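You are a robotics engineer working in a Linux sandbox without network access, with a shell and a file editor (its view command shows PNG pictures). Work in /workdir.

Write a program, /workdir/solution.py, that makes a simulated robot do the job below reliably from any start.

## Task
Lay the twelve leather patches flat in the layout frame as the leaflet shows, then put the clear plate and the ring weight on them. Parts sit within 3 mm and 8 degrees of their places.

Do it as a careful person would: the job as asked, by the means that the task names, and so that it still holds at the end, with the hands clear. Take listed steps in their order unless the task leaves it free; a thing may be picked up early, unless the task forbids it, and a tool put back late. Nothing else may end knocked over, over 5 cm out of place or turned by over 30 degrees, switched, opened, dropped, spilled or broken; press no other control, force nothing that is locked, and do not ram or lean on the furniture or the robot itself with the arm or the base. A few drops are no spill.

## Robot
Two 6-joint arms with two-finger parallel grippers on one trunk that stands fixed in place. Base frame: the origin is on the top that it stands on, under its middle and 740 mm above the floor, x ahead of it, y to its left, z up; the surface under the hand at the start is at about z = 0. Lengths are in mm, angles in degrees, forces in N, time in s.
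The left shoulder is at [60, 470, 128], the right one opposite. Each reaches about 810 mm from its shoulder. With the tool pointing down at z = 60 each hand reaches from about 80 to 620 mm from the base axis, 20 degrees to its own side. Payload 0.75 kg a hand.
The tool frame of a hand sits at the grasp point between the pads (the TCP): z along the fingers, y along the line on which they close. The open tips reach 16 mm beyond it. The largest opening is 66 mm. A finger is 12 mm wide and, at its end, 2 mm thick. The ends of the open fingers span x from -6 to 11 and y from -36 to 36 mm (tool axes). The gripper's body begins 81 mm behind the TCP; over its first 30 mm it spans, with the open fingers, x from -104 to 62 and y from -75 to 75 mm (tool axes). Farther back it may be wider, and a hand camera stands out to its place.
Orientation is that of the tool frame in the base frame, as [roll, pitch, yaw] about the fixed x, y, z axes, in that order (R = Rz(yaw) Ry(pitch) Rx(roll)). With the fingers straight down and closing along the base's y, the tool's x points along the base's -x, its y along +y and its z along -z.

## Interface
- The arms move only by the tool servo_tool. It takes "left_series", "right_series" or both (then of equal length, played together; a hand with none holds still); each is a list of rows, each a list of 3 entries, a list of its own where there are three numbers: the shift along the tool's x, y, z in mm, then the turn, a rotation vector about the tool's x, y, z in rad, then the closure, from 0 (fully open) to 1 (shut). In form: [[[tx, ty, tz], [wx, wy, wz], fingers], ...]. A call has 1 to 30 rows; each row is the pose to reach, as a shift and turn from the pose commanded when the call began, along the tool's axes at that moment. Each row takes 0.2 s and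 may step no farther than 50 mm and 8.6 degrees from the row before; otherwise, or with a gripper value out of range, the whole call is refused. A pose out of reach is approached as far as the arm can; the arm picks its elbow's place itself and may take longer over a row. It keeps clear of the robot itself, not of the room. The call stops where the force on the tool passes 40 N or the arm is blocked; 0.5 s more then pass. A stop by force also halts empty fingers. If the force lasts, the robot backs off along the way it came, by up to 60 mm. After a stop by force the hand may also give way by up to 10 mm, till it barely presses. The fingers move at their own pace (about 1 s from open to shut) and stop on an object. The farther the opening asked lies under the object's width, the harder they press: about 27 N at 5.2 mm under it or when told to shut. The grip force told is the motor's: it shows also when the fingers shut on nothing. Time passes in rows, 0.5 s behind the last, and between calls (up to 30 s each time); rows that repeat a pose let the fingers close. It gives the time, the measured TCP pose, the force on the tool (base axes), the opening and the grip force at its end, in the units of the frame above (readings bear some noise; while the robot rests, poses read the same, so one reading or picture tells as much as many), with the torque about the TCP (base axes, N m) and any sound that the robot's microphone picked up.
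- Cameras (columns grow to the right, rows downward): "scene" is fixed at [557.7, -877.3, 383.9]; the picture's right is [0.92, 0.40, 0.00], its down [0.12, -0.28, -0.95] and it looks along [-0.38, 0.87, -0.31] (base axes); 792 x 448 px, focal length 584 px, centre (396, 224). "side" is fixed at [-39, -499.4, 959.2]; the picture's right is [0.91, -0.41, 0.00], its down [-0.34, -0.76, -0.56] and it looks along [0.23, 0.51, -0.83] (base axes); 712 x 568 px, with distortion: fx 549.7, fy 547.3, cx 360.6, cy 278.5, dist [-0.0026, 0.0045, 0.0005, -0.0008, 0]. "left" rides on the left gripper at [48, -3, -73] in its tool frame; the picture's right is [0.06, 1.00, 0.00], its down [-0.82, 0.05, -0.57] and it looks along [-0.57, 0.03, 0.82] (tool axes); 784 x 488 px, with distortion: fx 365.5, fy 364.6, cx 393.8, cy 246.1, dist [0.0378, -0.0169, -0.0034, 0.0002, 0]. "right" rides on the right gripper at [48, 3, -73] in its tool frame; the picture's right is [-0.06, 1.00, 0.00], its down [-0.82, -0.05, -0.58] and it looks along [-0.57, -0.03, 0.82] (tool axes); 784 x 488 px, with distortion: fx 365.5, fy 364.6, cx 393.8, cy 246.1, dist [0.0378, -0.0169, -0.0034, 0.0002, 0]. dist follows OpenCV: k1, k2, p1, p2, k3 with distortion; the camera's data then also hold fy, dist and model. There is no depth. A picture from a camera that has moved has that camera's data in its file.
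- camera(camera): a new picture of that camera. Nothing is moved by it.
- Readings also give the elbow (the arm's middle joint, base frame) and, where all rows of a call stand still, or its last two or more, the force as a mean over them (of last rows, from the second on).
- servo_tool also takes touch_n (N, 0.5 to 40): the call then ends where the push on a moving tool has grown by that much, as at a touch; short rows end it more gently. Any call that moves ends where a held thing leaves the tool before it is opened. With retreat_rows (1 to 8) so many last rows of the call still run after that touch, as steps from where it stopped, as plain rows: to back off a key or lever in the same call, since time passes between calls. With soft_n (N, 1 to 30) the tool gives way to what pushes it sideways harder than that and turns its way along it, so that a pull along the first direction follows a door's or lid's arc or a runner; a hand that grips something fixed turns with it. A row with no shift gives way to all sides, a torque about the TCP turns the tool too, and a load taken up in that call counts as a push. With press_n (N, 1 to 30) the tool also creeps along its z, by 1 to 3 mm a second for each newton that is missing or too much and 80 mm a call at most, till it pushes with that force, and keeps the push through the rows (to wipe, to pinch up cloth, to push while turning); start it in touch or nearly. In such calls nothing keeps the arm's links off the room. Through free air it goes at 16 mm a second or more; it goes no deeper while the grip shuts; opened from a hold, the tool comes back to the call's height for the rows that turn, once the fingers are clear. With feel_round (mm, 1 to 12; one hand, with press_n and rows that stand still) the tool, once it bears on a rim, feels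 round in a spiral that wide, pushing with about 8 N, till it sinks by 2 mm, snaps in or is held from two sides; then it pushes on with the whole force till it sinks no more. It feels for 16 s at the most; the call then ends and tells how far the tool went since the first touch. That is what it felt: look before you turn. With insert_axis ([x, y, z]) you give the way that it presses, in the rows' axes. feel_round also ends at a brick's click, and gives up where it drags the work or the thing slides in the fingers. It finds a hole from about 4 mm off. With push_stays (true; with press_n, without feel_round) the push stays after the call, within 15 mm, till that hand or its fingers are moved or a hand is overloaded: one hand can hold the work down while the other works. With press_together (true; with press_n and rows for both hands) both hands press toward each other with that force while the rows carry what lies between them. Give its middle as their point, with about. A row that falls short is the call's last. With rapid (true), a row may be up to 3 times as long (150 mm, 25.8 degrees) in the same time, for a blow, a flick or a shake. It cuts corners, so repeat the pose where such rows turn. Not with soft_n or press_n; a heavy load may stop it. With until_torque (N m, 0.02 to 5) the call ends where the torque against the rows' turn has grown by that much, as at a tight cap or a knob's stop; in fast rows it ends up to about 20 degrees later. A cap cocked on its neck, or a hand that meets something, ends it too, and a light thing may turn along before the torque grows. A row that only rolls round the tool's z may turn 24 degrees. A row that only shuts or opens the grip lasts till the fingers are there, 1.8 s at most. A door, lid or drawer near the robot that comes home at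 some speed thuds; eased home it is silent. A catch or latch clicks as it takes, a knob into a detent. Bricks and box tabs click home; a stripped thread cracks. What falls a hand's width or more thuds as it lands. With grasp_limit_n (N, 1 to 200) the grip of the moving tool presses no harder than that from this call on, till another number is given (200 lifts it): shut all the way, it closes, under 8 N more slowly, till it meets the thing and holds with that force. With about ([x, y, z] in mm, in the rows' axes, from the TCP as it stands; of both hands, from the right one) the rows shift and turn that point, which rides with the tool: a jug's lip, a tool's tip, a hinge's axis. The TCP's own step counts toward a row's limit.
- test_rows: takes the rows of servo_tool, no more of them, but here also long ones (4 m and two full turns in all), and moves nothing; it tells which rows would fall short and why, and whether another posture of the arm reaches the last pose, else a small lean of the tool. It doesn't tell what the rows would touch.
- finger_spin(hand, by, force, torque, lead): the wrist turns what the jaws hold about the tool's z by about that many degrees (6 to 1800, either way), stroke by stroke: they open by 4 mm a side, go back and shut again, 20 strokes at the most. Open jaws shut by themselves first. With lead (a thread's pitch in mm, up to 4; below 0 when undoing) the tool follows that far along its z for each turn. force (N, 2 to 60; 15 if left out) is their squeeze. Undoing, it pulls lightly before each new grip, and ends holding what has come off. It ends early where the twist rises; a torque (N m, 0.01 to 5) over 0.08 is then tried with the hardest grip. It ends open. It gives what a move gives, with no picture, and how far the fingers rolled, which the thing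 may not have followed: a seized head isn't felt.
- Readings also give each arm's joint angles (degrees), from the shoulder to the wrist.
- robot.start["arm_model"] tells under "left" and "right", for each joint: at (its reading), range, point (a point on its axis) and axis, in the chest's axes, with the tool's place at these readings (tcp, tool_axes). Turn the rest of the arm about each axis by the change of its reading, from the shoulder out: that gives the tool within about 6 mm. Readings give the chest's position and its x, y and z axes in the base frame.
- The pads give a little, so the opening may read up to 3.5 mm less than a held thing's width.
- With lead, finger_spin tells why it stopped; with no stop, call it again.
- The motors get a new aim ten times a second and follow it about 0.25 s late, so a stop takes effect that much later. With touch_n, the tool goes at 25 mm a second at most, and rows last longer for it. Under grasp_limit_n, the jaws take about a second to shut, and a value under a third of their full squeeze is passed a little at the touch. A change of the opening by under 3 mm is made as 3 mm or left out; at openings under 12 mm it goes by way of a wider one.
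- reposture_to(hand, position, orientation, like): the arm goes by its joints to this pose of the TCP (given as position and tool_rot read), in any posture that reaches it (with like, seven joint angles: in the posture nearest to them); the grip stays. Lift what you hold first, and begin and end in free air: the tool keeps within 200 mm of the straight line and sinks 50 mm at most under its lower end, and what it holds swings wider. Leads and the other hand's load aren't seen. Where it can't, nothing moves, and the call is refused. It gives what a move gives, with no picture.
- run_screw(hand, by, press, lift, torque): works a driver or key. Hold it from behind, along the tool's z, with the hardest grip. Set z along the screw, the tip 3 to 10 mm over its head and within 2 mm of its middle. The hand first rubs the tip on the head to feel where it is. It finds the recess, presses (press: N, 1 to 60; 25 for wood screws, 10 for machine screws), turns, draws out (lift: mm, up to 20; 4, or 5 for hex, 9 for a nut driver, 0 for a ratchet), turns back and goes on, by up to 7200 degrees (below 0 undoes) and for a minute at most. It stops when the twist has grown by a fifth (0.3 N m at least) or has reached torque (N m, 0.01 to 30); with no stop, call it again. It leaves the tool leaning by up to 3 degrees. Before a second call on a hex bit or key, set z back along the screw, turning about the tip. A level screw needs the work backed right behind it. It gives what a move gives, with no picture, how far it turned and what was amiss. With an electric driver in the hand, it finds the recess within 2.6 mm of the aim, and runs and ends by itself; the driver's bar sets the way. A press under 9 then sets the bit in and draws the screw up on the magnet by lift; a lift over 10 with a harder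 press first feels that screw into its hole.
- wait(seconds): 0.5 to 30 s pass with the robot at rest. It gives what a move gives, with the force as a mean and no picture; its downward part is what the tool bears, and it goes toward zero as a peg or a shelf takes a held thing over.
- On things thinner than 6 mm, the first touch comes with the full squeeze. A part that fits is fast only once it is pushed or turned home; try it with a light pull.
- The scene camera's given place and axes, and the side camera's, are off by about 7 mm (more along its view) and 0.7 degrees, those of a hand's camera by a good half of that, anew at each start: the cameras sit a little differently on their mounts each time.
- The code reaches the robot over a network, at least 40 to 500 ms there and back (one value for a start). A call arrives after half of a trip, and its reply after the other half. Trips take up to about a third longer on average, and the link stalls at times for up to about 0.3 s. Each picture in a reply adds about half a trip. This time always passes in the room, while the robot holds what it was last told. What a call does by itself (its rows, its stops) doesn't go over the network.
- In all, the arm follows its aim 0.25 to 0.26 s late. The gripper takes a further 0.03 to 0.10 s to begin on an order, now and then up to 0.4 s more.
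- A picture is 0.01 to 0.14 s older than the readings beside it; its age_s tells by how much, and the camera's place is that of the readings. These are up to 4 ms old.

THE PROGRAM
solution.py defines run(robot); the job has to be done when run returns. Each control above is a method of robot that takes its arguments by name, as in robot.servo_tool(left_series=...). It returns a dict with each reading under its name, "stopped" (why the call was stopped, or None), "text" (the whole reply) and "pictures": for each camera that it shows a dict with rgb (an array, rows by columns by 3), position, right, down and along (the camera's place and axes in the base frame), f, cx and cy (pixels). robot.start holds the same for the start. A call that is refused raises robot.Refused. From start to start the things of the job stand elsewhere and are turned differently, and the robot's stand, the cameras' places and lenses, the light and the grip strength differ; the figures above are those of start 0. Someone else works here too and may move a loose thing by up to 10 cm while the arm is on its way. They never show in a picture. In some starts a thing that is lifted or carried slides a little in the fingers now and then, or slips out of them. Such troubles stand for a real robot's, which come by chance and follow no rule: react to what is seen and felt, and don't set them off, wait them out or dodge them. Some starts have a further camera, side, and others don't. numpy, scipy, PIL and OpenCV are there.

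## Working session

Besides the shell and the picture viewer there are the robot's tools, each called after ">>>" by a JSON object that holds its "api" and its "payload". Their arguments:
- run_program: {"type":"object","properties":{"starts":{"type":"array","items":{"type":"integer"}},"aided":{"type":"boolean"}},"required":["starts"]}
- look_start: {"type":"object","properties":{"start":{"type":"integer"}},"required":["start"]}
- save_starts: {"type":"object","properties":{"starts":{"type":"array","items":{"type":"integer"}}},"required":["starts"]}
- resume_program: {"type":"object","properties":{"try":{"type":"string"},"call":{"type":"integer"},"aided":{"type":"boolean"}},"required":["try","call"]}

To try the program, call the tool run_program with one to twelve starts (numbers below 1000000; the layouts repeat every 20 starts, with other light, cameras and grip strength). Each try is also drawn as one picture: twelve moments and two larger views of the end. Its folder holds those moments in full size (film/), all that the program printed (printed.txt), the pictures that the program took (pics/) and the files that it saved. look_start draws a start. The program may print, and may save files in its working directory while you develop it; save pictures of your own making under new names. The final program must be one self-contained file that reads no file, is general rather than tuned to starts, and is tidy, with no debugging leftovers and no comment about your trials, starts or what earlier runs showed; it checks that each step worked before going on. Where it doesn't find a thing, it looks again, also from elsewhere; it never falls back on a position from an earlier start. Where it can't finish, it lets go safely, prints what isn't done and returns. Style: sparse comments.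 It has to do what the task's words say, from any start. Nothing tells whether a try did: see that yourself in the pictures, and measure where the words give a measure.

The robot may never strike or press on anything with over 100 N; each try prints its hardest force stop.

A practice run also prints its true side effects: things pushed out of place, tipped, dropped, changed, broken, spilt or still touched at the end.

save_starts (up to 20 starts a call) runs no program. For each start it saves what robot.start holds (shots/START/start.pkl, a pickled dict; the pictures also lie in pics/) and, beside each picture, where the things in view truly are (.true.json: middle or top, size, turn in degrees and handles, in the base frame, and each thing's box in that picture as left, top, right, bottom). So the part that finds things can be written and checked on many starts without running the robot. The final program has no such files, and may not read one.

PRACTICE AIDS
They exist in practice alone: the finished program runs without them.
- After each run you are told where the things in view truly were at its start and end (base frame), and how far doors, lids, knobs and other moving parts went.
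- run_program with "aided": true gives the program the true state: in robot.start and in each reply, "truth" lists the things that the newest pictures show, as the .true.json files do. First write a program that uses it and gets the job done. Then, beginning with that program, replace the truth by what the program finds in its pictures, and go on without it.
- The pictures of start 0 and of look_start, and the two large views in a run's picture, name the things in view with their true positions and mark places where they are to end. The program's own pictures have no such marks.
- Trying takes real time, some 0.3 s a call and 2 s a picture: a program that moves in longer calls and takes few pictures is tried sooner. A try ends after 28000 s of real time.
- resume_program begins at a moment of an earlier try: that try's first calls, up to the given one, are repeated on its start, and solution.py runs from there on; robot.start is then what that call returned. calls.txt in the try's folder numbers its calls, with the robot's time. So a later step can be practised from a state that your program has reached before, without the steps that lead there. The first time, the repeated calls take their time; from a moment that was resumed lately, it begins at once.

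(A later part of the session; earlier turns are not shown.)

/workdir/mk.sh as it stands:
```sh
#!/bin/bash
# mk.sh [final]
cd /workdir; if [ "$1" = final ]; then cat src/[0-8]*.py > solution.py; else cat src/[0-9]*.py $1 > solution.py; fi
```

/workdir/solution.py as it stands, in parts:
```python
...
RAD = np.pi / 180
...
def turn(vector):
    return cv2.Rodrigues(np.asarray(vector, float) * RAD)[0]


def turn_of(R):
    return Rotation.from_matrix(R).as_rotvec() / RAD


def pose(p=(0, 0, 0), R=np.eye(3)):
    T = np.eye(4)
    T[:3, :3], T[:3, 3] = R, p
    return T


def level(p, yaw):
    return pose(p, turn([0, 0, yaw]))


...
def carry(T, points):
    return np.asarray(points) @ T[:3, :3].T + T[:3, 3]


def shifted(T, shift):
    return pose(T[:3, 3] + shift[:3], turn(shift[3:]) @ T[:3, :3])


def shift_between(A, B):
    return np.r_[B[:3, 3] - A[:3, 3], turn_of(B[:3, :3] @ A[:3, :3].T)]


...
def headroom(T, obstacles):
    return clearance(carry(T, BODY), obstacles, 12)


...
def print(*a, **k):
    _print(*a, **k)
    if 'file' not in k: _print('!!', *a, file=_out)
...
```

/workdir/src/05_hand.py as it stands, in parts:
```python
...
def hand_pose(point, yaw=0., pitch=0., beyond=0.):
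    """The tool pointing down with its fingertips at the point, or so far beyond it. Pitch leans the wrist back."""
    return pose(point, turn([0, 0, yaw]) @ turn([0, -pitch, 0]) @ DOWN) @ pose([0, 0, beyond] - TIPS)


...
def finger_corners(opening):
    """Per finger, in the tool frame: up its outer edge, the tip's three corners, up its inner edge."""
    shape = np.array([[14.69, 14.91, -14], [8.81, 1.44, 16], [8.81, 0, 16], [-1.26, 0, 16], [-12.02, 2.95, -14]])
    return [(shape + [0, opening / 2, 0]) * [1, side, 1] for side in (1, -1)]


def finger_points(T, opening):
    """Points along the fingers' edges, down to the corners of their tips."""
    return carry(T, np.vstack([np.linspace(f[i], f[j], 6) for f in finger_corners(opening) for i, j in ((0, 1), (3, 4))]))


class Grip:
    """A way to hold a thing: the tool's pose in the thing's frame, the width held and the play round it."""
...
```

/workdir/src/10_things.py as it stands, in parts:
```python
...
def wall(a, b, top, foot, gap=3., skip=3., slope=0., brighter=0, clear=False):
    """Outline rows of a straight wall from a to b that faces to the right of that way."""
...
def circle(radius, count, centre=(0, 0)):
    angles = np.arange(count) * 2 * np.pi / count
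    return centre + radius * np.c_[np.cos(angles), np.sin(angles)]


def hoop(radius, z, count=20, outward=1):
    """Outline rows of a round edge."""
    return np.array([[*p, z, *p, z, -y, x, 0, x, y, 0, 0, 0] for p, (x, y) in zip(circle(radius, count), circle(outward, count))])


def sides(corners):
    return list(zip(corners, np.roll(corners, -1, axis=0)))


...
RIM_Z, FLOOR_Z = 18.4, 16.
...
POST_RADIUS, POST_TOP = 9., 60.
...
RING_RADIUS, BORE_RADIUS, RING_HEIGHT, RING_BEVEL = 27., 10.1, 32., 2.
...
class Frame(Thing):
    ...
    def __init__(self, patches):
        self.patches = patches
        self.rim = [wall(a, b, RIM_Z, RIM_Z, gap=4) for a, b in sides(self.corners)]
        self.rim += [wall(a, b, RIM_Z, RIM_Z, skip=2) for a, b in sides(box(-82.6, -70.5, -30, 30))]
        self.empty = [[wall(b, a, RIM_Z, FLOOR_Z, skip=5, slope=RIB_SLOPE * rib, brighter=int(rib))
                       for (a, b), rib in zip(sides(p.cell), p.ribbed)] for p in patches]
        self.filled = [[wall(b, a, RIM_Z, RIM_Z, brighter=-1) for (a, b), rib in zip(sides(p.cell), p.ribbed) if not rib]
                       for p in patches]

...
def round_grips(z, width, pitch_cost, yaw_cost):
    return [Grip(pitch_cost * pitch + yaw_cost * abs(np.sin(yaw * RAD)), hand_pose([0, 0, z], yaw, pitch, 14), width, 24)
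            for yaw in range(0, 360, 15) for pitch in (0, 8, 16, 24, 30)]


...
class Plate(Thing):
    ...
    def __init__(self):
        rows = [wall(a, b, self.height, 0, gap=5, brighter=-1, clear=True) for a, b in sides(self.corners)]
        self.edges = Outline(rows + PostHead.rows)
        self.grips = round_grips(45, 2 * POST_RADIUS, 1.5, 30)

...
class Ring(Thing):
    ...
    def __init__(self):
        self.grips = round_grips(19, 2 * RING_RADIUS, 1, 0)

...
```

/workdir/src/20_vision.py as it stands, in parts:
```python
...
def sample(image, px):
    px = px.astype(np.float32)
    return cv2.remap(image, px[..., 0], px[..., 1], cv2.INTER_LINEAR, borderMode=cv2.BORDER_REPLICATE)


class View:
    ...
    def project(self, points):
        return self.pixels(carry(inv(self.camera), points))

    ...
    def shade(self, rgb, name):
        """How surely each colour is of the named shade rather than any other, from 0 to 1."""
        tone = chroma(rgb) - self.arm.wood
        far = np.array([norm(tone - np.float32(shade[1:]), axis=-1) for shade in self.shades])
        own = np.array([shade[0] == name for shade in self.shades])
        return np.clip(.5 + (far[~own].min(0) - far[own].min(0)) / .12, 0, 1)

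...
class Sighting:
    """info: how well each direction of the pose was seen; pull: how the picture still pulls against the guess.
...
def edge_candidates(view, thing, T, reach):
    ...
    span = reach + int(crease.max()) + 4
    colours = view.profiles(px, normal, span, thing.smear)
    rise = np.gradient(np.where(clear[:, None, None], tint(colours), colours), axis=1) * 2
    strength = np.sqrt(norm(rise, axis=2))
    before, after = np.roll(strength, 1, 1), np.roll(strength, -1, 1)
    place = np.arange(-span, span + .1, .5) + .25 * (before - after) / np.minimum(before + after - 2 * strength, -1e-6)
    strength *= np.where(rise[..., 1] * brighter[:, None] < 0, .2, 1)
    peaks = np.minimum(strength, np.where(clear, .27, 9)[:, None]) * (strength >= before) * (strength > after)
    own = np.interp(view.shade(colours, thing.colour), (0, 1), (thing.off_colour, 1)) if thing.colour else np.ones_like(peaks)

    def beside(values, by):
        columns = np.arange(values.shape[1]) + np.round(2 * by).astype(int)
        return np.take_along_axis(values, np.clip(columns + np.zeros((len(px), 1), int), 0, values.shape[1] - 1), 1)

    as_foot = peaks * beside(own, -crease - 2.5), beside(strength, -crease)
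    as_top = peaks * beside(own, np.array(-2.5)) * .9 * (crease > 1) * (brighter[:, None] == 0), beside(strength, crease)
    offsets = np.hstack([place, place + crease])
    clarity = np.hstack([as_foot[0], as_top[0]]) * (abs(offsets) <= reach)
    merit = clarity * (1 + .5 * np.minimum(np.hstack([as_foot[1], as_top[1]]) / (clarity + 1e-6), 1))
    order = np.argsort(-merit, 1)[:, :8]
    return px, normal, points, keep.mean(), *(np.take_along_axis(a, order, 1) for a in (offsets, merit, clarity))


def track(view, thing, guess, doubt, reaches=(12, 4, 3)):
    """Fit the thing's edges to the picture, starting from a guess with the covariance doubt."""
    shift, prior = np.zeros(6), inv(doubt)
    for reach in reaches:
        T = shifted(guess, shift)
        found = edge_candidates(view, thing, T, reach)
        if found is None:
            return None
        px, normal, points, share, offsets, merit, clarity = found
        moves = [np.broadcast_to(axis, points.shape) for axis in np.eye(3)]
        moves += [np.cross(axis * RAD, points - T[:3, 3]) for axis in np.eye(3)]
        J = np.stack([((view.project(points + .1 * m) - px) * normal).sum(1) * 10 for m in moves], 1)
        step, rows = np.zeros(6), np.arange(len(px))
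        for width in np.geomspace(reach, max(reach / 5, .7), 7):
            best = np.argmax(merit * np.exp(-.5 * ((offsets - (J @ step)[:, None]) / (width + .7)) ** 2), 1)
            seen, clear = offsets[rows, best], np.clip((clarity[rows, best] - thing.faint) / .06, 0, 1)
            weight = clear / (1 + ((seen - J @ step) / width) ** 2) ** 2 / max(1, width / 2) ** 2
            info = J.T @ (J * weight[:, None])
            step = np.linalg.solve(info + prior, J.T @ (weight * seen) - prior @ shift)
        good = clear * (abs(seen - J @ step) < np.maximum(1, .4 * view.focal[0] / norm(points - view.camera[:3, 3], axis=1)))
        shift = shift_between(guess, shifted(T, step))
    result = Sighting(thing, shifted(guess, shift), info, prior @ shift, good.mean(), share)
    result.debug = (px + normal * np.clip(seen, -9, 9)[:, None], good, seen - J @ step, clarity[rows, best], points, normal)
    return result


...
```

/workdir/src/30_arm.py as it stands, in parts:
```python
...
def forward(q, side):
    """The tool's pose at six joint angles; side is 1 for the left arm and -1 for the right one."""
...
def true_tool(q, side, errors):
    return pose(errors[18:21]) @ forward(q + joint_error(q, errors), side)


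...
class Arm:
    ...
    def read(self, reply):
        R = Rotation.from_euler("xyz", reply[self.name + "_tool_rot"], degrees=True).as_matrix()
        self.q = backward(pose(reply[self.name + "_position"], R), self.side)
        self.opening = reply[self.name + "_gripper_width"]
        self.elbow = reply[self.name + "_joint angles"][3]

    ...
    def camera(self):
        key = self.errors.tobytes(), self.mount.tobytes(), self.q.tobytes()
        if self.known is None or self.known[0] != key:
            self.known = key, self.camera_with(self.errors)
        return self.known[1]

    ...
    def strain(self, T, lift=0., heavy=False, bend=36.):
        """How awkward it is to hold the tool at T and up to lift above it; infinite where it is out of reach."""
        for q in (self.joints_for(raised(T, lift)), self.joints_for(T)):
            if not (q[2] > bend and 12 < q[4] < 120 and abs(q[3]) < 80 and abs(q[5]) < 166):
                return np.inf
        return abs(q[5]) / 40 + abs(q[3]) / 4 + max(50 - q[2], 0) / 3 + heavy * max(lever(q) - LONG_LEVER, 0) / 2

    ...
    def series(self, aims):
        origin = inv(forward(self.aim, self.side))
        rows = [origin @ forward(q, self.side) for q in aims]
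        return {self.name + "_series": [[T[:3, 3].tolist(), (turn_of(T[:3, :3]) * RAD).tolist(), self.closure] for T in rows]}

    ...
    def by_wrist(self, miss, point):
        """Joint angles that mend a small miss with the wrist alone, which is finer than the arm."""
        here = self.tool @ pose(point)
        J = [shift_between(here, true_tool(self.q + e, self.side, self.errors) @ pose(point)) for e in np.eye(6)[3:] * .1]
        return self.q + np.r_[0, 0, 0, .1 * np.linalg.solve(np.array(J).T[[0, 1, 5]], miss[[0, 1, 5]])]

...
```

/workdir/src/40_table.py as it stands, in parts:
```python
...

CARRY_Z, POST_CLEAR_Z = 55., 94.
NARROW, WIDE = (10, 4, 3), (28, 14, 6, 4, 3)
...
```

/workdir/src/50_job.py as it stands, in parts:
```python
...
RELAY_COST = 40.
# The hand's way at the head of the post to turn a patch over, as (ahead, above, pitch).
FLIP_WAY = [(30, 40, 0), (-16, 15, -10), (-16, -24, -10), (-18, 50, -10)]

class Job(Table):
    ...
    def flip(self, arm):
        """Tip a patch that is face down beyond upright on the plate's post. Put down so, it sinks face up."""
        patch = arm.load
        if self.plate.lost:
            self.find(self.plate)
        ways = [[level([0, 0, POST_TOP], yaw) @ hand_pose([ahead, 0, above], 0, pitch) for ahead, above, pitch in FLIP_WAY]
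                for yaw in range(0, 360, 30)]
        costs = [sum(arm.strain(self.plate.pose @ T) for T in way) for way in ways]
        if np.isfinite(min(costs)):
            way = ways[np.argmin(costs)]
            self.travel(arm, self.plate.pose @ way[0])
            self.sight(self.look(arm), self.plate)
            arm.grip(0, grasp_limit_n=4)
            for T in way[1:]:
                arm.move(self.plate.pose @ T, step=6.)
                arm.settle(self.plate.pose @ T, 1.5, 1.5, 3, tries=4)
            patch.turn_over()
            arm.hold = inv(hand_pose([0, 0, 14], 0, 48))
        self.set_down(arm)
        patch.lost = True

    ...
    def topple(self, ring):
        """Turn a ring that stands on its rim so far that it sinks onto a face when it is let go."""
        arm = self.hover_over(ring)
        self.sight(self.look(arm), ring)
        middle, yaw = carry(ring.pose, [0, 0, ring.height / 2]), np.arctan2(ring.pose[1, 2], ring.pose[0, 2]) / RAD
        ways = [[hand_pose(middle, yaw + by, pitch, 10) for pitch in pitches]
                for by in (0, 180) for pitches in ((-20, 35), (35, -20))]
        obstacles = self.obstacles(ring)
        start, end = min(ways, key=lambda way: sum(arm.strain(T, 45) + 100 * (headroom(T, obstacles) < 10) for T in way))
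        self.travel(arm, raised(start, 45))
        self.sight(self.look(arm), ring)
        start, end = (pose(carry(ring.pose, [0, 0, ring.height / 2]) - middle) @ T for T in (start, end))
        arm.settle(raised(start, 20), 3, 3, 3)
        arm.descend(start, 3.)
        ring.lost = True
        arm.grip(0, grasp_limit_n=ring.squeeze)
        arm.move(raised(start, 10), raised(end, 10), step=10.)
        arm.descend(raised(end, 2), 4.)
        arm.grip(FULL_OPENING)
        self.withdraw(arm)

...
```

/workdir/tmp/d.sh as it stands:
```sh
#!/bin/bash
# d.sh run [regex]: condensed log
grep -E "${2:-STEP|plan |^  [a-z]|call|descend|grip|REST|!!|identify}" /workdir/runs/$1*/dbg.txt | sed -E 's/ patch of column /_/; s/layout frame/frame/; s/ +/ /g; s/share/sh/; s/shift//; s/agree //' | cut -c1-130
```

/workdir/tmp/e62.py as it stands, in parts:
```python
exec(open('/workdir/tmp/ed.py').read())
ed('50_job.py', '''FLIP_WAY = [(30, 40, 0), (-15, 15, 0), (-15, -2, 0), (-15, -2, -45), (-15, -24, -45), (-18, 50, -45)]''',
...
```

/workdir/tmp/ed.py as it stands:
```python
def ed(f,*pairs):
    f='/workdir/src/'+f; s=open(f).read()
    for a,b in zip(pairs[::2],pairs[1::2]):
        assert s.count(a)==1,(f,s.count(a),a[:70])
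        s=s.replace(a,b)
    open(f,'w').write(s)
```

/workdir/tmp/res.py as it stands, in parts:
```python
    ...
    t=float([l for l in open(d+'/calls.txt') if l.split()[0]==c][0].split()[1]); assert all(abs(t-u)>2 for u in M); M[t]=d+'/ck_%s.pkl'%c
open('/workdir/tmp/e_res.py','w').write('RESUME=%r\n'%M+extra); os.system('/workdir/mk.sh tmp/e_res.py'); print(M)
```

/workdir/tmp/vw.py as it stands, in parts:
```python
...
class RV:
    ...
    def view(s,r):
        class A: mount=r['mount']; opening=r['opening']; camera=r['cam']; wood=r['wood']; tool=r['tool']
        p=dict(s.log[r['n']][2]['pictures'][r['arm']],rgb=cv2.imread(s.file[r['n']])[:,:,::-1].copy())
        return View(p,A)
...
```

>>> {"api": "resume_program", "payload": {"try": "runs/053_start148", "call": 184, "aided": true}}

```text
start 148: the program ran to its end; ended at 359 s after 91 calls; force stops 0; side effects: none; picture: runs/064_start148/film.png
truly, at the start (base frame, mm): layout frame middle [291.0, 62.0, 19.0], turned -95.0 degrees; leather patch middle [233.0, -232.0, 19.0], turned -87.0 degrees; leather patch middle [247.0, 263.0, 19.0], turned -102.0 degrees; leather patch middle [303.0, -239.0, 19.0], turned -90.0 degrees; leather patch middle [325.0, 351.0, 19.0], turned -96.0 degrees; leather patch middle [311.0, -152.0, 19.0], turned -81.0 degrees; leather patch middle [245.0, 438.0, 19.0], turned -99.0 degrees; leather patch middle [300.0, -324.0, 19.0], turned -91.0 degrees; leather patch middle [324.0, 267.0, 19.0], turned -79.0 degrees; leather patch middle [320.0, 438.0, 19.0], turned -104.0 degrees; leather patch middle [240.0, -147.0, 19.0], turned -88.0 degrees; leather patch middle [222.0, -317.0, 19.0], turned -99.0 degrees; leather patch middle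 [244.0, 353.0, 19.0], turned -80.0 degrees; pressing plate middle [447.0, 352.0, 51.0], turned -90.0 degrees; ring weight middle [374.0, -364.0, 25.0], turned -139.0 degrees; patch board middle [347.0, -243.0, 9.0], turned -95.0 degrees
truly, at the end (base frame, mm): layout frame middle [291.0, 62.0, 19.0], turned -95.0 degrees; leather patch middle [254.0, 142.0, 18.0], turned -96.0 degrees; leather patch middle [297.0, 140.0, 18.0], turned -96.0 degrees; leather patch middle [342.0, 138.0, 18.0], turned -95.0 degrees; leather patch middle [253.0, 91.0, 18.0], turned -94.0 degrees; leather patch middle [311.0, -152.0, 19.0], turned -81.0 degrees; leather patch middle [244.0, 438.0, 19.0], turned -99.0 degrees; leather patch middle [300.0, -324.0, 19.0], turned -91.0 degrees; leather patch middle [324.0, 267.0, 19.0], turned -79.0 degrees; leather patch middle [320.0, 438.0, 19.0], turned -104.0 degrees; leather patch middle [240.0, -147.0, 19.0], turned -88.0 degrees; leather patch middle [222.0, -317.0, 19.0], turned -99.0 degrees; leather patch middle [244.0, 354.0, 19.0], turned -80.0 degrees; pressing plate middle [447.0, 352.0, 51.0], turned -90.0 degrees; ring weight middle [374.0, -364.0, 25.0], turned -139.0 degrees; patch board middle [364.0, 352.0, 11.0], turned -90.0 degrees
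stopped: practice ends
not done: black patch of column 2, grey patch of column 2, brown patch of column 3, red patch of column 3, black patch of column 3, black patch of column 4, grey patch of column 4, red patch of column 4, clear plate, ring weight
cpu 5 s {'STAGED': 0, 'again': 0, ' nudge': 0, ' flip': 1}
```

>>> {"api": "resume_program", "payload": {"try": "runs/053_start146", "call": 464, "aided": true}}

```text
start 146: the program ran to its end; ended at 768 s after 87 calls; force stops 0; side effects: none; picture: runs/065_start146/film.png
truly, at the start (base frame, mm): layout frame middle [240.0, 54.0, 19.0], turned -95.0 degrees; leather patch middle [188.0, -255.0, 19.0], turned -77.0 degrees; leather patch middle [201.0, 261.0, 19.0], turned -103.0 degrees; leather patch middle [259.0, -251.0, 19.0], turned -80.0 degrees; leather patch middle [281.0, 348.0, 19.0], turned -97.0 degrees; leather patch middle [252.0, -163.0, 19.0], turned -71.0 degrees; leather patch middle [203.0, 436.0, 19.0], turned -100.0 degrees; leather patch middle [270.0, -334.0, 19.0], turned -81.0 degrees; leather patch middle [278.0, 264.0, 19.0], turned -80.0 degrees; leather patch middle [278.0, 435.0, 19.0], turned -105.0 degrees; leather patch middle [181.0, -170.0, 19.0], turned -78.0 degrees; leather patch middle [192.0, -341.0, 19.0], turned -89.0 degrees; leather patch middle [200.0, 352.0, 19.0], turned -81.0 degrees; pressing plate middle [403.0, 346.0, 51.0], turned -91.0 degrees; ring weight middle [342.0, -158.0, 25.0], turned -21.0 degrees; patch board middle [321.0, 348.0, 11.0], turned -91.0 degrees
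truly, at the end (base frame, mm): layout frame middle [240.0, 54.0, 19.0], turned -95.0 degrees; leather patch middle [203.0, 133.0, 18.0], turned -96.0 degrees; leather patch middle [246.0, 131.0, 18.0], turned -95.0 degrees; leather patch middle [290.0, 130.0, 18.0], turned -96.0 degrees; leather patch middle [203.0, 83.0, 18.0], turned -94.0 degrees; leather patch middle [246.0, 80.0, 18.0], turned -95.0 degrees; leather patch middle [289.0, 76.0, 18.0], turned -94.0 degrees; leather patch middle [192.0, 31.0, 18.0], turned -95.0 degrees; leather patch middle [233.0, 28.0, 18.0], turned -95.0 degrees; leather patch middle [276.0, 23.0, 18.0], turned -96.0 degrees; leather patch middle [181.0, -170.0, 19.0], turned -78.0 degrees; leather patch middle [192.0, -341.0, 19.0], turned -89.0 degrees; leather patch middle [218.0, 350.0, 18.0], turned -94.0 degrees; pressing plate middle [411.0, 345.0, 51.0], turned -91.0 degrees; ring weight middle [342.0, -158.0, 25.0], turned -21.0 degrees; patch board middle [321.0, 347.0, 11.0], turned -91.0 degrees
stopped: practice ends
not done: black patch of column 4, grey patch of column 4, red patch of column 4, clear plate, ring weight
cpu 4 s {'STAGED': 0, 'again': 1, ' nudge': 0, ' flip': 1}
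```

```bash
cd /workdir && for r in 064 065; do tmp/d.sh $r "FLIP|plan |  flip|call .*stop|again|REST|set_down|  find" | head -14; done
```

```text
 plan left cost 11 width 44.2 play 14 tilt 0 yaw 5 at [120.59 60.11 0. 0. 0. -4.96]
 flip left
!! FLIP move 212 [424. 353. 98.] 43.7 [([430.0, 352.0, 99.0], 170), ([447.0, 352.0, 51.0], 0)]
!! FLIP move 215 [422. 354. 55.] 43.7 [([425.0, 353.0, 60.0], 120), ([447.0, 352.0, 51.0], 0)]
!! FLIP move 217 [422. 354. 133.] 43.7 [([424.0, 353.0, 138.0], 119), ([447.0, 352.0, 51.0], 0)]
 set_down left
!! FLIP release 236 [119. 59. 16.] 45.4 [([129.0, 64.0, 19.0], 59)]
 find red_2
 plan left cost 11 width 44.2 play 14 tilt 0 yaw 6 at [ 129.3 72.58 2.64 -0.85 0.97 -111.46]
 REST red_2 True [-0.58 -0. -0.16 -0.02 0.06 1.13] 0.54 TRUTH tilt 0 z [16.0, 21.0]
 plan left cost 9 width 43.2 play 14 tilt 0 yaw -4 at [89.66 79.29 0. 0. 0. -5.69]
 flip left
!! FLIP move 493 [388. 341. 99.] 42.9 [([387.0, 347.0, 98.0], 170), ([403.0, 346.0, 51.0], 0)]
!! FLIP move 495 [388. 340. 59.] 43.2 [([390.0, 345.0, 54.0], 120), ([411.0, 345.0, 51.0], 0)]
!! FLIP move 497 [386. 340. 134.] 43.2 [([389.0, 345.0, 130.0], 119), ([411.0, 345.0, 51.0], 0)]
 set_down left
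 [call 510] stopped in row 1 (left hand): the held thing left the tool; the commanded pose is now the measured one
!! again (call 510): left arm: stopped in row 1 (left hand): the held thing left the tool; the commanded pose is now the measured 
 find black_3
 plan left cost 9 width 43.2 play 14 tilt 0 yaw -5 at [113.52 69.49 2.03 -0.35 -0.68 -42. ]
 REST black_3 True [ 0.77 -0.61 -0.07 -0. 0.02 -0.52] 0.31 TRUTH tilt 0 z [16.0, 21.0]
```

```bash
cd /workdir && cp -r src tmp/bak/src_065
sed -n '1,/^class Sighting/p' src/20_vision.py; echo ......; sed -n '/^def search(/,$p' src/20_vision.py; awk 'length>120{print FILENAME": "FNR": "length}' src/[0-8]*.py; python -m pyflakes --version 2>&1 | head -1
```

```text
# ---------------------------------------------------------------- pictures

# Colours as (log red/green, log blue/green), less the same for the wood of the table. Glare makes leather paler.
SHADES = [("wood", 0, .02), ("rim", .11, -.17), ("rib", .7, .52), ("neutral", -.16, .29), ("blue", -.5, .5),
          ("brown", .23, -.07), ("red", .7, .2)]
PALE_SHADES = [("brown", .15, .1), ("red", .48, .2)]


def chroma(rgb):
    logs = np.log(rgb + .02)
    return logs[..., ::2] - logs[..., 1:2]


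def tint(rgb):
    """A grey picture in which the clear plate is a little brighter than what lies behind it."""
    return chroma(rgb) @ np.float32([[-2.3] * 3, [.35] * 3])


def sample(image, px):
    px = px.astype(np.float32)
    return cv2.remap(image, px[..., 0], px[..., 1], cv2.INTER_LINEAR, borderMode=cv2.BORDER_REPLICATE)


class View:
    """A picture of a hand camera. free marks the pixels that neither the fingers nor their load hide."""

    def __init__(self, picture, arm):
        self.arm, self.shades = arm, SHADES
        self.focal = np.array([picture["f"], picture.get("fy", picture["f"])])
        self.centre = np.array([picture["cx"], picture["cy"]])
        self.dist = picture.get("dist", np.zeros(5))
        self.rgb = cv2.GaussianBlur(picture["rgb"].astype(np.float32) / 255, (0, 0), .7)
        self.free = np.zeros(self.rgb.shape[:2], np.uint8)
        self.free[4:-4, 4:-4] = 1
        for outer, *tip, inner in finger_corners(arm.opening + 1):
            out = [0, np.sign(outer[1]), 0]
            far = [outer + np.multiply(out, 30) + [6, 0, -15], outer + np.multiply(out, 70) + [6, 0, -15]]
            rim = self.pixels(carry(inv(arm.mount), [*far[::-1], outer, *tip, inner]))
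            rim = np.vstack([rim, rim[-1] + 3 * (rim[-1] - rim[-2])])
            self.hide(np.vstack([rim, [rim[0, 0], rim[-1, 1]]]))
        self.bright = np.percentile(self.rgb[::4, ::4, 1][self.free[::4, ::4] > 0], 80)
        self.rgb /= self.bright

    @property
    def camera(self):
        return self.arm.camera

    def pixels(self, points):
        xy = np.clip(points[..., :2] / np.maximum(points[..., 2:], 1), -1.5, 1.5)
        x, y = xy[..., 0], xy[..., 1]
        k1, k2, p1, p2, k3 = self.dist
        r = x * x + y * y
        radial = 1 + r * (k1 + r * (k2 + r * k3))
        bent = [x * radial + 2 * p1 * x * y + p2 * (r + 2 * x * x), y * radial + p1 * (r + 2 * y * y) + 2 * p2 * x * y]
        return np.stack(bent, -1) * self.focal + self.centre

    def project(self, points):
        return self.pixels(carry(inv(self.camera), points))

    def hide(self, polygon, margin=4):
        polygon = [polygon.round().astype(np.int32)]
        cv2.fillPoly(self.free, polygon, 0)
        cv2.polylines(self.free, polygon, True, 0, 2 * margin + 1)

    def without(self, thing, T):
        view = copy(self)
        view.free = self.free.copy()
        view.hide(cv2.convexHull(self.project(carry(T, thing.hull())).astype(np.float32))[:, 0])
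        return view

    def in_glare(self):
        view = copy(self)
        view.shades = SHADES + PALE_SHADES
        return view

    def shows(self, px):
        return cv2.remap(self.free, *np.moveaxis(np.atleast_2d(px.T).T.astype(np.float32)[None], -1, 0),
                         cv2.INTER_NEAREST)[0] > 0

    def wood(self):
        return np.median(chroma(self.rgb[::4, ::4][self.free[::4, ::4] > 0]), 0)

    def shade(self, rgb, name):
        """How surely each colour is of the named shade rather than any other, from 0 to 1."""
        tone = chroma(rgb) - self.arm.wood
        far = np.array([norm(tone - np.float32(shade[1:]), axis=-1) for shade in self.shades])
        own = np.array([shade[0] == name for shade in self.shades])
        return np.clip(.5 + (far[~own].min(0) - far[own].min(0)) / .12, 0, 1)

    def profiles(self, px, normal, reach, smear):
        """Colours across each edge point, in half pixels, averaged along the edge."""
        steps = np.arange(-reach, reach + .1, .5)
        across = px[:, None] + steps[:, None] * normal[:, None]
        slides = np.linspace(-smear, smear, 2 * int(smear / 1.5) + 1)
        return sum(sample(self.rgb, across + s * (normal[:, ::-1] * [1, -1])[:, None]) for s in slides) / len(slides)


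class Sighting:
......
def search(view, thing, z, centre, radius, scales, keep=6):
    """The likeliest level poses of a thing with its foot at height z, from a top-down copy of the picture."""
    reach = int(norm(thing.corners, axis=1).max() * max(scales) / 2) + 5
    count = int(radius / 2)
    axis = np.arange(-2 * (count + reach), 2 * (count + reach) + 1.)
    ground = np.stack(np.meshgrid(axis + centre[0], axis + centre[1], [z + thing.height], indexing="ij"), -1)[:, :, 0]
    px = view.project(ground).astype(np.float32)
    flat = sample(cv2.GaussianBlur(view.rgb, (0, 0), .8), px)
    free = cv2.remap(view.free, px[..., 0], px[..., 1], cv2.INTER_NEAREST)[::2, ::2] > 0
    dx, dy = (cv2.Sobel(flat, -1, *order) / 8 for order in ((0, 1), (1, 0)))
    layers = []
    for angle in np.arange(8) * np.pi / 8:
        c, s = np.float32(np.cos(angle)), np.float32(np.sin(angle))
        across = np.maximum(norm(dx * c + dy * s, axis=2) - norm(dy * c - dx * s, axis=2), 0)
        across = cv2.GaussianBlur(cv2.dilate(np.sqrt(np.minimum(across / .04, 1)), np.ones((3, 3))), (0, 0), 1.2)
        layers.append(np.where(free, across[::2, ::2], np.float32(.35)))
    edges = thing.outline(carry(inv(pose([*centre, z])), view.camera[:3, 3]))
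    pick = np.flatnonzero(abs(edges.top[:, 2] - thing.height) < 3)[::max(1, len(edges.top) // thing.probes)]
    spots, facing = edges.top[pick, :2], np.arctan2(edges.facing[pick, 1], edges.facing[pick, 0])
    if thing.colour:
        shade = np.where(free, view.shade(flat[::2, ::2], thing.colour), .5).astype(np.float32)
        layers += [shade, -shade / 2]
        outward = edges.facing[pick, :2]
        spots = np.vstack([spots, spots - 3 * outward, spots + 5 * outward])
    size = 2 * count + 1
    best, which, trials = np.full((size, size), -9, np.float32), np.zeros((size, size), int), []
    for scale in scales:
        for yaw in thing.yaws:
            kinds = np.round((facing + yaw * RAD) * 8 / np.pi).astype(int) % 8
            kinds = np.r_[kinds, np.repeat([8, 9], len(kinds))]
            total = np.zeros((size, size), np.float32)
            for (i, j), kind in zip(np.round(spots @ turn([0, 0, yaw])[:2, :2].T * scale / 2).astype(int) + reach, kinds):
                total += layers[kind][i:i + size, j:j + size]
            total /= len(facing)
            which[total > best] = len(trials)
            best = np.maximum(best, total)
            trials.append((scale, yaw))
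    found, eye = [], view.camera[:3, 3]
    for _ in range(keep):
        i, j = np.unravel_index(best.argmax(), best.shape)
        scale, yaw = trials[which[i, j]]
        top = eye + ([centre[0] + 2 * (i - count), centre[1] + 2 * (j - count), z + thing.height] - eye) / scale
        if best[i, j] > thing.likely:
            found.append(level(top - [0, 0, thing.height], yaw))
        best[max(i - 4, 0):i + 5, max(j - 4, 0):j + 5] = -9
    return found


def search_plate(view, plate, centre, radius, keep=4):
    """The likeliest poses of the plate: the head of its post is a bright disc, its outline a step in tint."""
    rgb = np.where(view.free[..., None] > 0, cv2.GaussianBlur(view.rgb, (0, 0), .8), np.float32(np.nan))
    grey, blue = tint(rgb)[..., 0], np.log(rgb[..., 2] + .02)
    axis, head = np.arange(-radius, radius + 1., 2), POST_HEAD[0][1]
    spots = np.stack(np.meshgrid(axis + centre[0], axis + centre[1], [plate.usual_z + head]), -1)[:, :, 0]
    rounds, discs = [[view.project(spots + [*p, 0]) for p in circle(r, 10)] for r in (4, 14)], 0
    for image in (grey, blue):
        inner, outer = (np.sort([sample(image, px) for px in points], 0) for points in rounds)
        discs = np.fmax(discs, inner[1] - outer[-2] + 0 * inner[-1])
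    rim, facing = (rows[plate.edges.clear][::2] for rows in (plate.edges.top - [0, 0, head], plate.edges.facing))
    tilts = [(a, b) for a, b in product(range(-15, 16, 5), repeat=2) if norm([a, b]) < 16]
    turns = np.array([turn([*tilt, 0]) @ turn([0, 0, yaw]) for tilt in tilts for yaw in range(0, 180, 3)])
    eye, found = view.camera[:3, 3], []
    for _ in range(keep):
        i, j = np.unravel_index(discs.argmax(), discs.shape)
        if discs[i, j] < .07:
            break
        discs[max(i - 8, 0):i + 9, max(j - 8, 0):j + 9] = 0
        ray, trials = (spots[i, j] - eye) / (spots[i, j, 2] - eye[2]), []
        for top in (eye + ray * (z + head - eye[2]) for z in range(0, 36, 7)):
            inside, outside = (sample(grey, view.project(top + (rim + by * facing) @ turns.swapaxes(1, 2))) for by in (-4, 4))
            scores = np.nan_to_num(np.exp(-((inside - outside - .13) / .09) ** 2) - .3).mean(1) + turns[:, 2, 2]
            trials.append((scores.max(), pose(top, turns[scores.argmax()]) @ pose([0, 0, -head])))
        found.append(max(trials, key=lambda trial: trial[0])[1])
    return found


def find_mount(picture, arm):
    """The camera's true place on the hand, from the outline of the open fingers."""
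    view = View(picture, arm)
    view.rgb = np.log(view.rgb.mean(2) + .1)
    points, along = [], []
    for (e, d, a, b, c), side in zip(finger_corners(arm.opening), (1, -1)):
        for p, q in ((e, d), (a, b), (b, c)):
            points += [p + (q - p) * f for f in np.linspace(.12, .88, 12)]
            along += [unit(q - p) * side] * 12
    points, along = np.array(points), np.array(along)

    def outline(shift):
        T = inv(shifted(arm.mount, shift))
        px = view.pixels(carry(T, points))
        return px, unit((view.pixels(carry(T, points + along)) - px)[:, ::-1] * [-1, 1])

    def contrast(shift):
        px, normal = outline(shift)
        outside, inside = sample(view.rgb, np.array([px + 5 * normal, px - 5 * normal]))
        return np.clip(outside - inside, 0, .5).mean()

    axis = np.arange(-14, 14.1, 2)
    shift = max((np.r_[x, y, z, 0, 0, 0] for x in axis for y in axis for z in axis), key=contrast)
    view.rgb, prior = np.exp(view.rgb), inv(spread(5, 5, .3, .3))
    for reach in (10, 6, 4, 3, 3):
        px, normal = outline(shift)
        J = np.stack([((outline(shift + .01 * e)[0] - px) * normal).sum(1) * 100 for e in np.eye(6)], 1)
        grey = view.profiles(px, normal, reach + 1, 2)
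        rise, rows = grey[:, 2:] - grey[:, :-2], np.arange(len(px))
        best = np.argmax(rise[:, 1:-1], 1) + 1
        a, b, c = (rise[rows, best + i] for i in (-1, 0, 1))
        seen = (best - 1) / 2 - reach + np.clip(.25 * (a - c) / np.minimum(a - 2 * b + c, -1e-6), -.5, .5)
        step = np.zeros(6)
        for width in np.geomspace(reach, reach / 6, 5):
            weight = 4 / (1 + ((seen - J @ step) / width) ** 2) ** 2
            step = np.linalg.solve(J.T @ (J * weight[:, None]) + prior, J.T @ (weight * seen) - prior @ shift)
        shift = shift + step
    return shifted(arm.mount, shift)


src/05_hand.py: 27: 122
src/10_things.py: 33: 130
src/10_things.py: 201: 121
src/10_things.py: 216: 121
src/20_vision.py: 141: 126
src/20_vision.py: 148: 121
src/20_vision.py: 175: 125
src/20_vision.py: 178: 124
src/20_vision.py: 225: 122
src/20_vision.py: 263: 126
src/30_arm.py: 239: 126
src/30_arm.py: 363: 122
src/50_job.py: 125: 123
src/50_job.py: 230: 121
python3.13: No module named pyflakes
```

```bash
cd /workdir && cat > tmp/e63.py <<'EOF'
exec(open('/workdir/tmp/ed.py').read())
ed('05_hand.py', '''    return carry(T, np.vstack([np.linspace(f[i], f[j], 6) for f in finger_corners(opening) for i, j in ((0, 1), (3, 4))]))''',
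'''    edges = [np.linspace(finger[i], finger[i + 1], 6) for finger in finger_corners(opening) for i in (0, 3)]
    return carry(T, np.vstack(edges))''')
ed('10_things.py', '''    return np.array([[*p, z, *p, z, -y, x, 0, x, y, 0, 0, 0] for p, (x, y) in zip(circle(radius, count), circle(outward, count))])''',
'''    return np.array([[*p, z, *p, z, -y, x, 0, x, y, 0, 0, 0]
                     for p, (x, y) in zip(circle(radius, count), circle(outward, count))])''',
'''        self.filled = [[wall(b, a, RIM_Z, RIM_Z, brighter=-1) for (a, b), rib in zip(sides(p.cell), p.ribbed) if not rib]
                       for p in patches]''',
'''        self.filled = [[wall(b, a, RIM_Z, RIM_Z, brighter=-1)
                        for (a, b), rib in zip(sides(p.cell), p.ribbed) if not rib] for p in patches]''',
'''    return [Grip(pitch_cost * pitch + yaw_cost * abs(np.sin(yaw * RAD)), hand_pose([0, 0, z], yaw, pitch, 14), width, 24)
            for yaw in range(0, 360, 15) for pitch in (0, 8, 16, 24, 30)]''',
'''    for yaw, pitch in product(range(0, 360, 15), (0, 8, 16, 24, 30)):
        cost = pitch_cost * pitch + yaw_cost * abs(np.sin(yaw * RAD))
        yield Grip(cost, hand_pose([0, 0, z], yaw, pitch, 14), width, 24)''',
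'self.grips = round_grips(45, 2 * POST_RADIUS, 1.5, 30)','self.grips = list(round_grips(45, 2 * POST_RADIUS, 1.5, 30))',
'self.grips = round_grips(19, 2 * RING_RADIUS, 1, 0)','self.grips = list(round_grips(19, 2 * RING_RADIUS, 1, 0))')
ed('20_vision.py', '''    own = np.interp(view.shade(colours, thing.colour), (0, 1), (thing.off_colour, 1)) if thing.colour else np.ones_like(peaks)
''','''    own = np.ones_like(peaks)
    if thing.colour:
        own = np.interp(view.shade(colours, thing.colour), (0, 1), (thing.off_colour, 1))
''',
'''    as_foot = peaks * beside(own, -crease - 2.5), beside(strength, -crease)
    as_top = peaks * beside(own, np.array(-2.5)) * .9 * (crease > 1) * (brighter[:, None] == 0), beside(strength, crease)
    offsets = np.hstack([place, place + crease])
    clarity = np.hstack([as_foot[0], as_top[0]]) * (abs(offsets) <= reach)
    merit = clarity * (1 + .5 * np.minimum(np.hstack([as_foot[1], as_top[1]]) / (clarity + 1e-6), 1))
''','''    as_foot = peaks * beside(own, -crease - 2.5)
    as_top = peaks * beside(own, np.array(-2.5)) * .9 * (crease > 1) * (brighter[:, None] == 0)
    partner = np.hstack([beside(strength, -crease), beside(strength, crease)])
    offsets = np.hstack([place, place + crease])
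    clarity = np.hstack([as_foot, as_top]) * (abs(offsets) <= reach)
    merit = clarity * (1 + .5 * np.minimum(partner / (clarity + 1e-6), 1))
''',
'''        good = clear * (abs(seen - J @ step) < np.maximum(1, .4 * view.focal[0] / norm(points - view.camera[:3, 3], axis=1)))
''','''        slack = np.maximum(1, .4 * view.focal[0] / norm(points - view.camera[:3, 3], axis=1))
        good = clear * (abs(seen - J @ step) < slack)
''',
'''    result = Sighting(thing, shifted(guess, shift), info, prior @ shift, good.mean(), share)
    result.debug = (px + normal * np.clip(seen, -9, 9)[:, None], good, seen - J @ step, clarity[rows, best], points, normal)
    return result
''','''    return Sighting(thing, shifted(guess, shift), info, prior @ shift, good.mean(), share)
''',
'''            for (i, j), kind in zip(np.round(spots @ turn([0, 0, yaw])[:2, :2].T * scale / 2).astype(int) + reach, kinds):
''','''            cells = np.round(spots @ turn([0, 0, yaw])[:2, :2].T * scale / 2).astype(int) + reach
            for (i, j), kind in zip(cells, kinds):
''',
'''            inside, outside = (sample(grey, view.project(top + (rim + by * facing) @ turns.swapaxes(1, 2))) for by in (-4, 4))
''','''            inside, outside = (sample(grey, view.project(top + (rim + by * facing) @ turns.swapaxes(1, 2)))
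                               for by in (-4, 4))
''',
'''        return cv2.remap(self.free, *np.moveaxis(np.atleast_2d(px.T).T.astype(np.float32)[None], -1, 0),
                         cv2.INTER_NEAREST)[0] > 0''','''        px = px.astype(np.float32)[None]
        return cv2.remap(self.free, px[..., 0], px[..., 1], cv2.INTER_NEAREST)[0] > 0''',
'''        discs = np.fmax(discs, inner[1] - outer[-2] + 0 * inner[-1])''',
'''        discs = np.fmax(discs, np.where(np.isnan(inner[-1]), 0, inner[1] - outer[-2]))''')
ed('30_arm.py', '''        rows = [origin @ forward(q, self.side) for q in aims]
        return {self.name + "_series": [[T[:3, 3].tolist(), (turn_of(T[:3, :3]) * RAD).tolist(), self.closure] for T in rows]}''',
'''        steps = [origin @ forward(q, self.side) for q in aims]
        rows = [[T[:3, 3].tolist(), (turn_of(T[:3, :3]) * RAD).tolist(), self.closure] for T in steps]
        return {self.name + "_series": rows}''',
'''        J = [shift_between(here, true_tool(self.q + e, self.side, self.errors) @ pose(point)) for e in np.eye(6)[3:] * .1]''',
'''        J = [shift_between(here, true_tool(self.q + step, self.side, self.errors) @ pose(point))
             for step in np.eye(6)[3:] * .1]''')
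ed('50_job.py', '''        ways = [[level([0, 0, POST_TOP], yaw) @ hand_pose([ahead, 0, above], 0, pitch) for ahead, above, pitch in FLIP_WAY]
                for yaw in range(0, 360, 30)]
''','''        ways = [[level([0, 0, POST_TOP], yaw) @ T for T in FLIP_WAY] for yaw in range(0, 360, 30)]
''',
'''# The hand's way at the head of the post to turn a patch over, as (ahead, above, pitch).
FLIP_WAY = [(30, 40, 0), (-16, 15, -10), (-16, -24, -10), (-18, 50, -10)]''',
'''# From the head of the plate's post: a view of it, then a stroke that presses one half of a patch onto it.
FLIP_WAY = [hand_pose([30, 0, 40]), *[hand_pose([-16, 0, above], 0, -10) for above in (15, -24, 50)]]''',
'''        start, end = min(ways, key=lambda way: sum(arm.strain(T, 45) + 100 * (headroom(T, obstacles) < 10) for T in way))
''','''        costs = [sum(arm.strain(T, 45) + 100 * (headroom(T, obstacles) < 10) for T in way) for way in ways]
        start, end = ways[np.argmin(costs)]
''')
open('/workdir/mk.sh','w').write('''#!/bin/bash
# mk.sh [final]
cd /workdir; if [ "$1" = final ]; then cat src/[0-8]*.py > solution.py; else cat src/[0-9]*.py $1 | sed 's/^    return Sighting(thing, shifted(guess, shift), info, prior @ shift, good.mean(), share)/    result = Sighting(thing, shifted(guess, shift), info, prior @ shift, good.mean(), share); result.debug = (px + normal * np.clip(seen, -9, 9)[:, None], good, seen - J @ step, clarity[rows, best], points, normal); return result/' > solution.py; fi
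''')
EOF
python tmp/e63.py; grep -n "shows(" src/*.py | cut -c1-120; cat tmp/core.py | head -8; ./mk.sh final; awk 'length>120{print FNR": "length}' solution.py; python - <<'EOF'
import ast,re,collections
src=open('/workdir/solution.py').read(); t=ast.parse(src)
uses=collections.Counter()
for n in ast.walk(t):
    if isinstance(n,ast.Name) and isinstance(n.ctx,ast.Load): uses[n.id]+=1
    if isinstance(n,ast.Attribute) and isinstance(n.ctx,ast.Load): uses[n.attr]+=1
defs=set()
for n in ast.walk(t):
    if isinstance(n,(ast.FunctionDef,ast.ClassDef)): defs.add(n.name)
    if isinstance(n,ast.Name) and isinstance(n.ctx,ast.Store): defs.add(n.id)
    if isinstance(n,ast.Attribute) and isinstance(n.ctx,ast.Store): defs.add(n.attr)
    if isinstance(n,ast.alias): defs.add(n.asname or n.name)
print('unused',[d for d in defs if not uses[d]])
for f in ast.walk(t):
    if isinstance(f,ast.FunctionDef):
        L={n.id for n in ast.walk(f) if isinstance(n,ast.Name) and isinstance(n.ctx,ast.Load)}
        S={n.id for n in ast.walk(f) if isinstance(n,ast.Name) and isinstance(n.ctx,ast.Store)}|{a.arg for a in f.args.args}
        u=S-L-{'self','_'}
        if u: print(f.name,u)
print(len(src.splitlines()))
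EOF
```

```text
src/10_things.py:180:        light = np.median(sample(view.rgb, px[None])[0, view.shows(px), 1]) if view.shows(px).any()
src/20_vision.py:76:    def shows(self, px):
src/20_vision.py:128:    keep = view.shows(px) & view.shows(top)
import glob,pickle,time
for _f in sorted(glob.glob('/workdir/src/[0-5]*.py')): exec(compile(open(_f).read(),_f,'exec'))
np.set_printoptions(precision=2,suppress=True,linewidth=180)
class R0:
    def __init__(s,st): s.start=st
def draw(view,*ss):
    im=np.clip(view.rgb[:,:,::-1]*170,0,255).astype(np.uint8); im[view.free==0]=im[view.free==0]//2+np.uint8([40,0,0])
    for s in ss:
unused ['run', '_', '__init__', 'POST_CLEAR_Z']
outline {'eye'}
plausible {'view', 'T'}
outline {'eye'}
1738
```

```bash
cd /workdir && sed -i 's/^CARRY_Z, POST_CLEAR_Z = 55., 94.$/CARRY_Z = 55./' src/40_table.py && ./mk.sh && grep -c "result.debug" solution.py && cp -r src tmp/bak/src_066
```

```text
1
```

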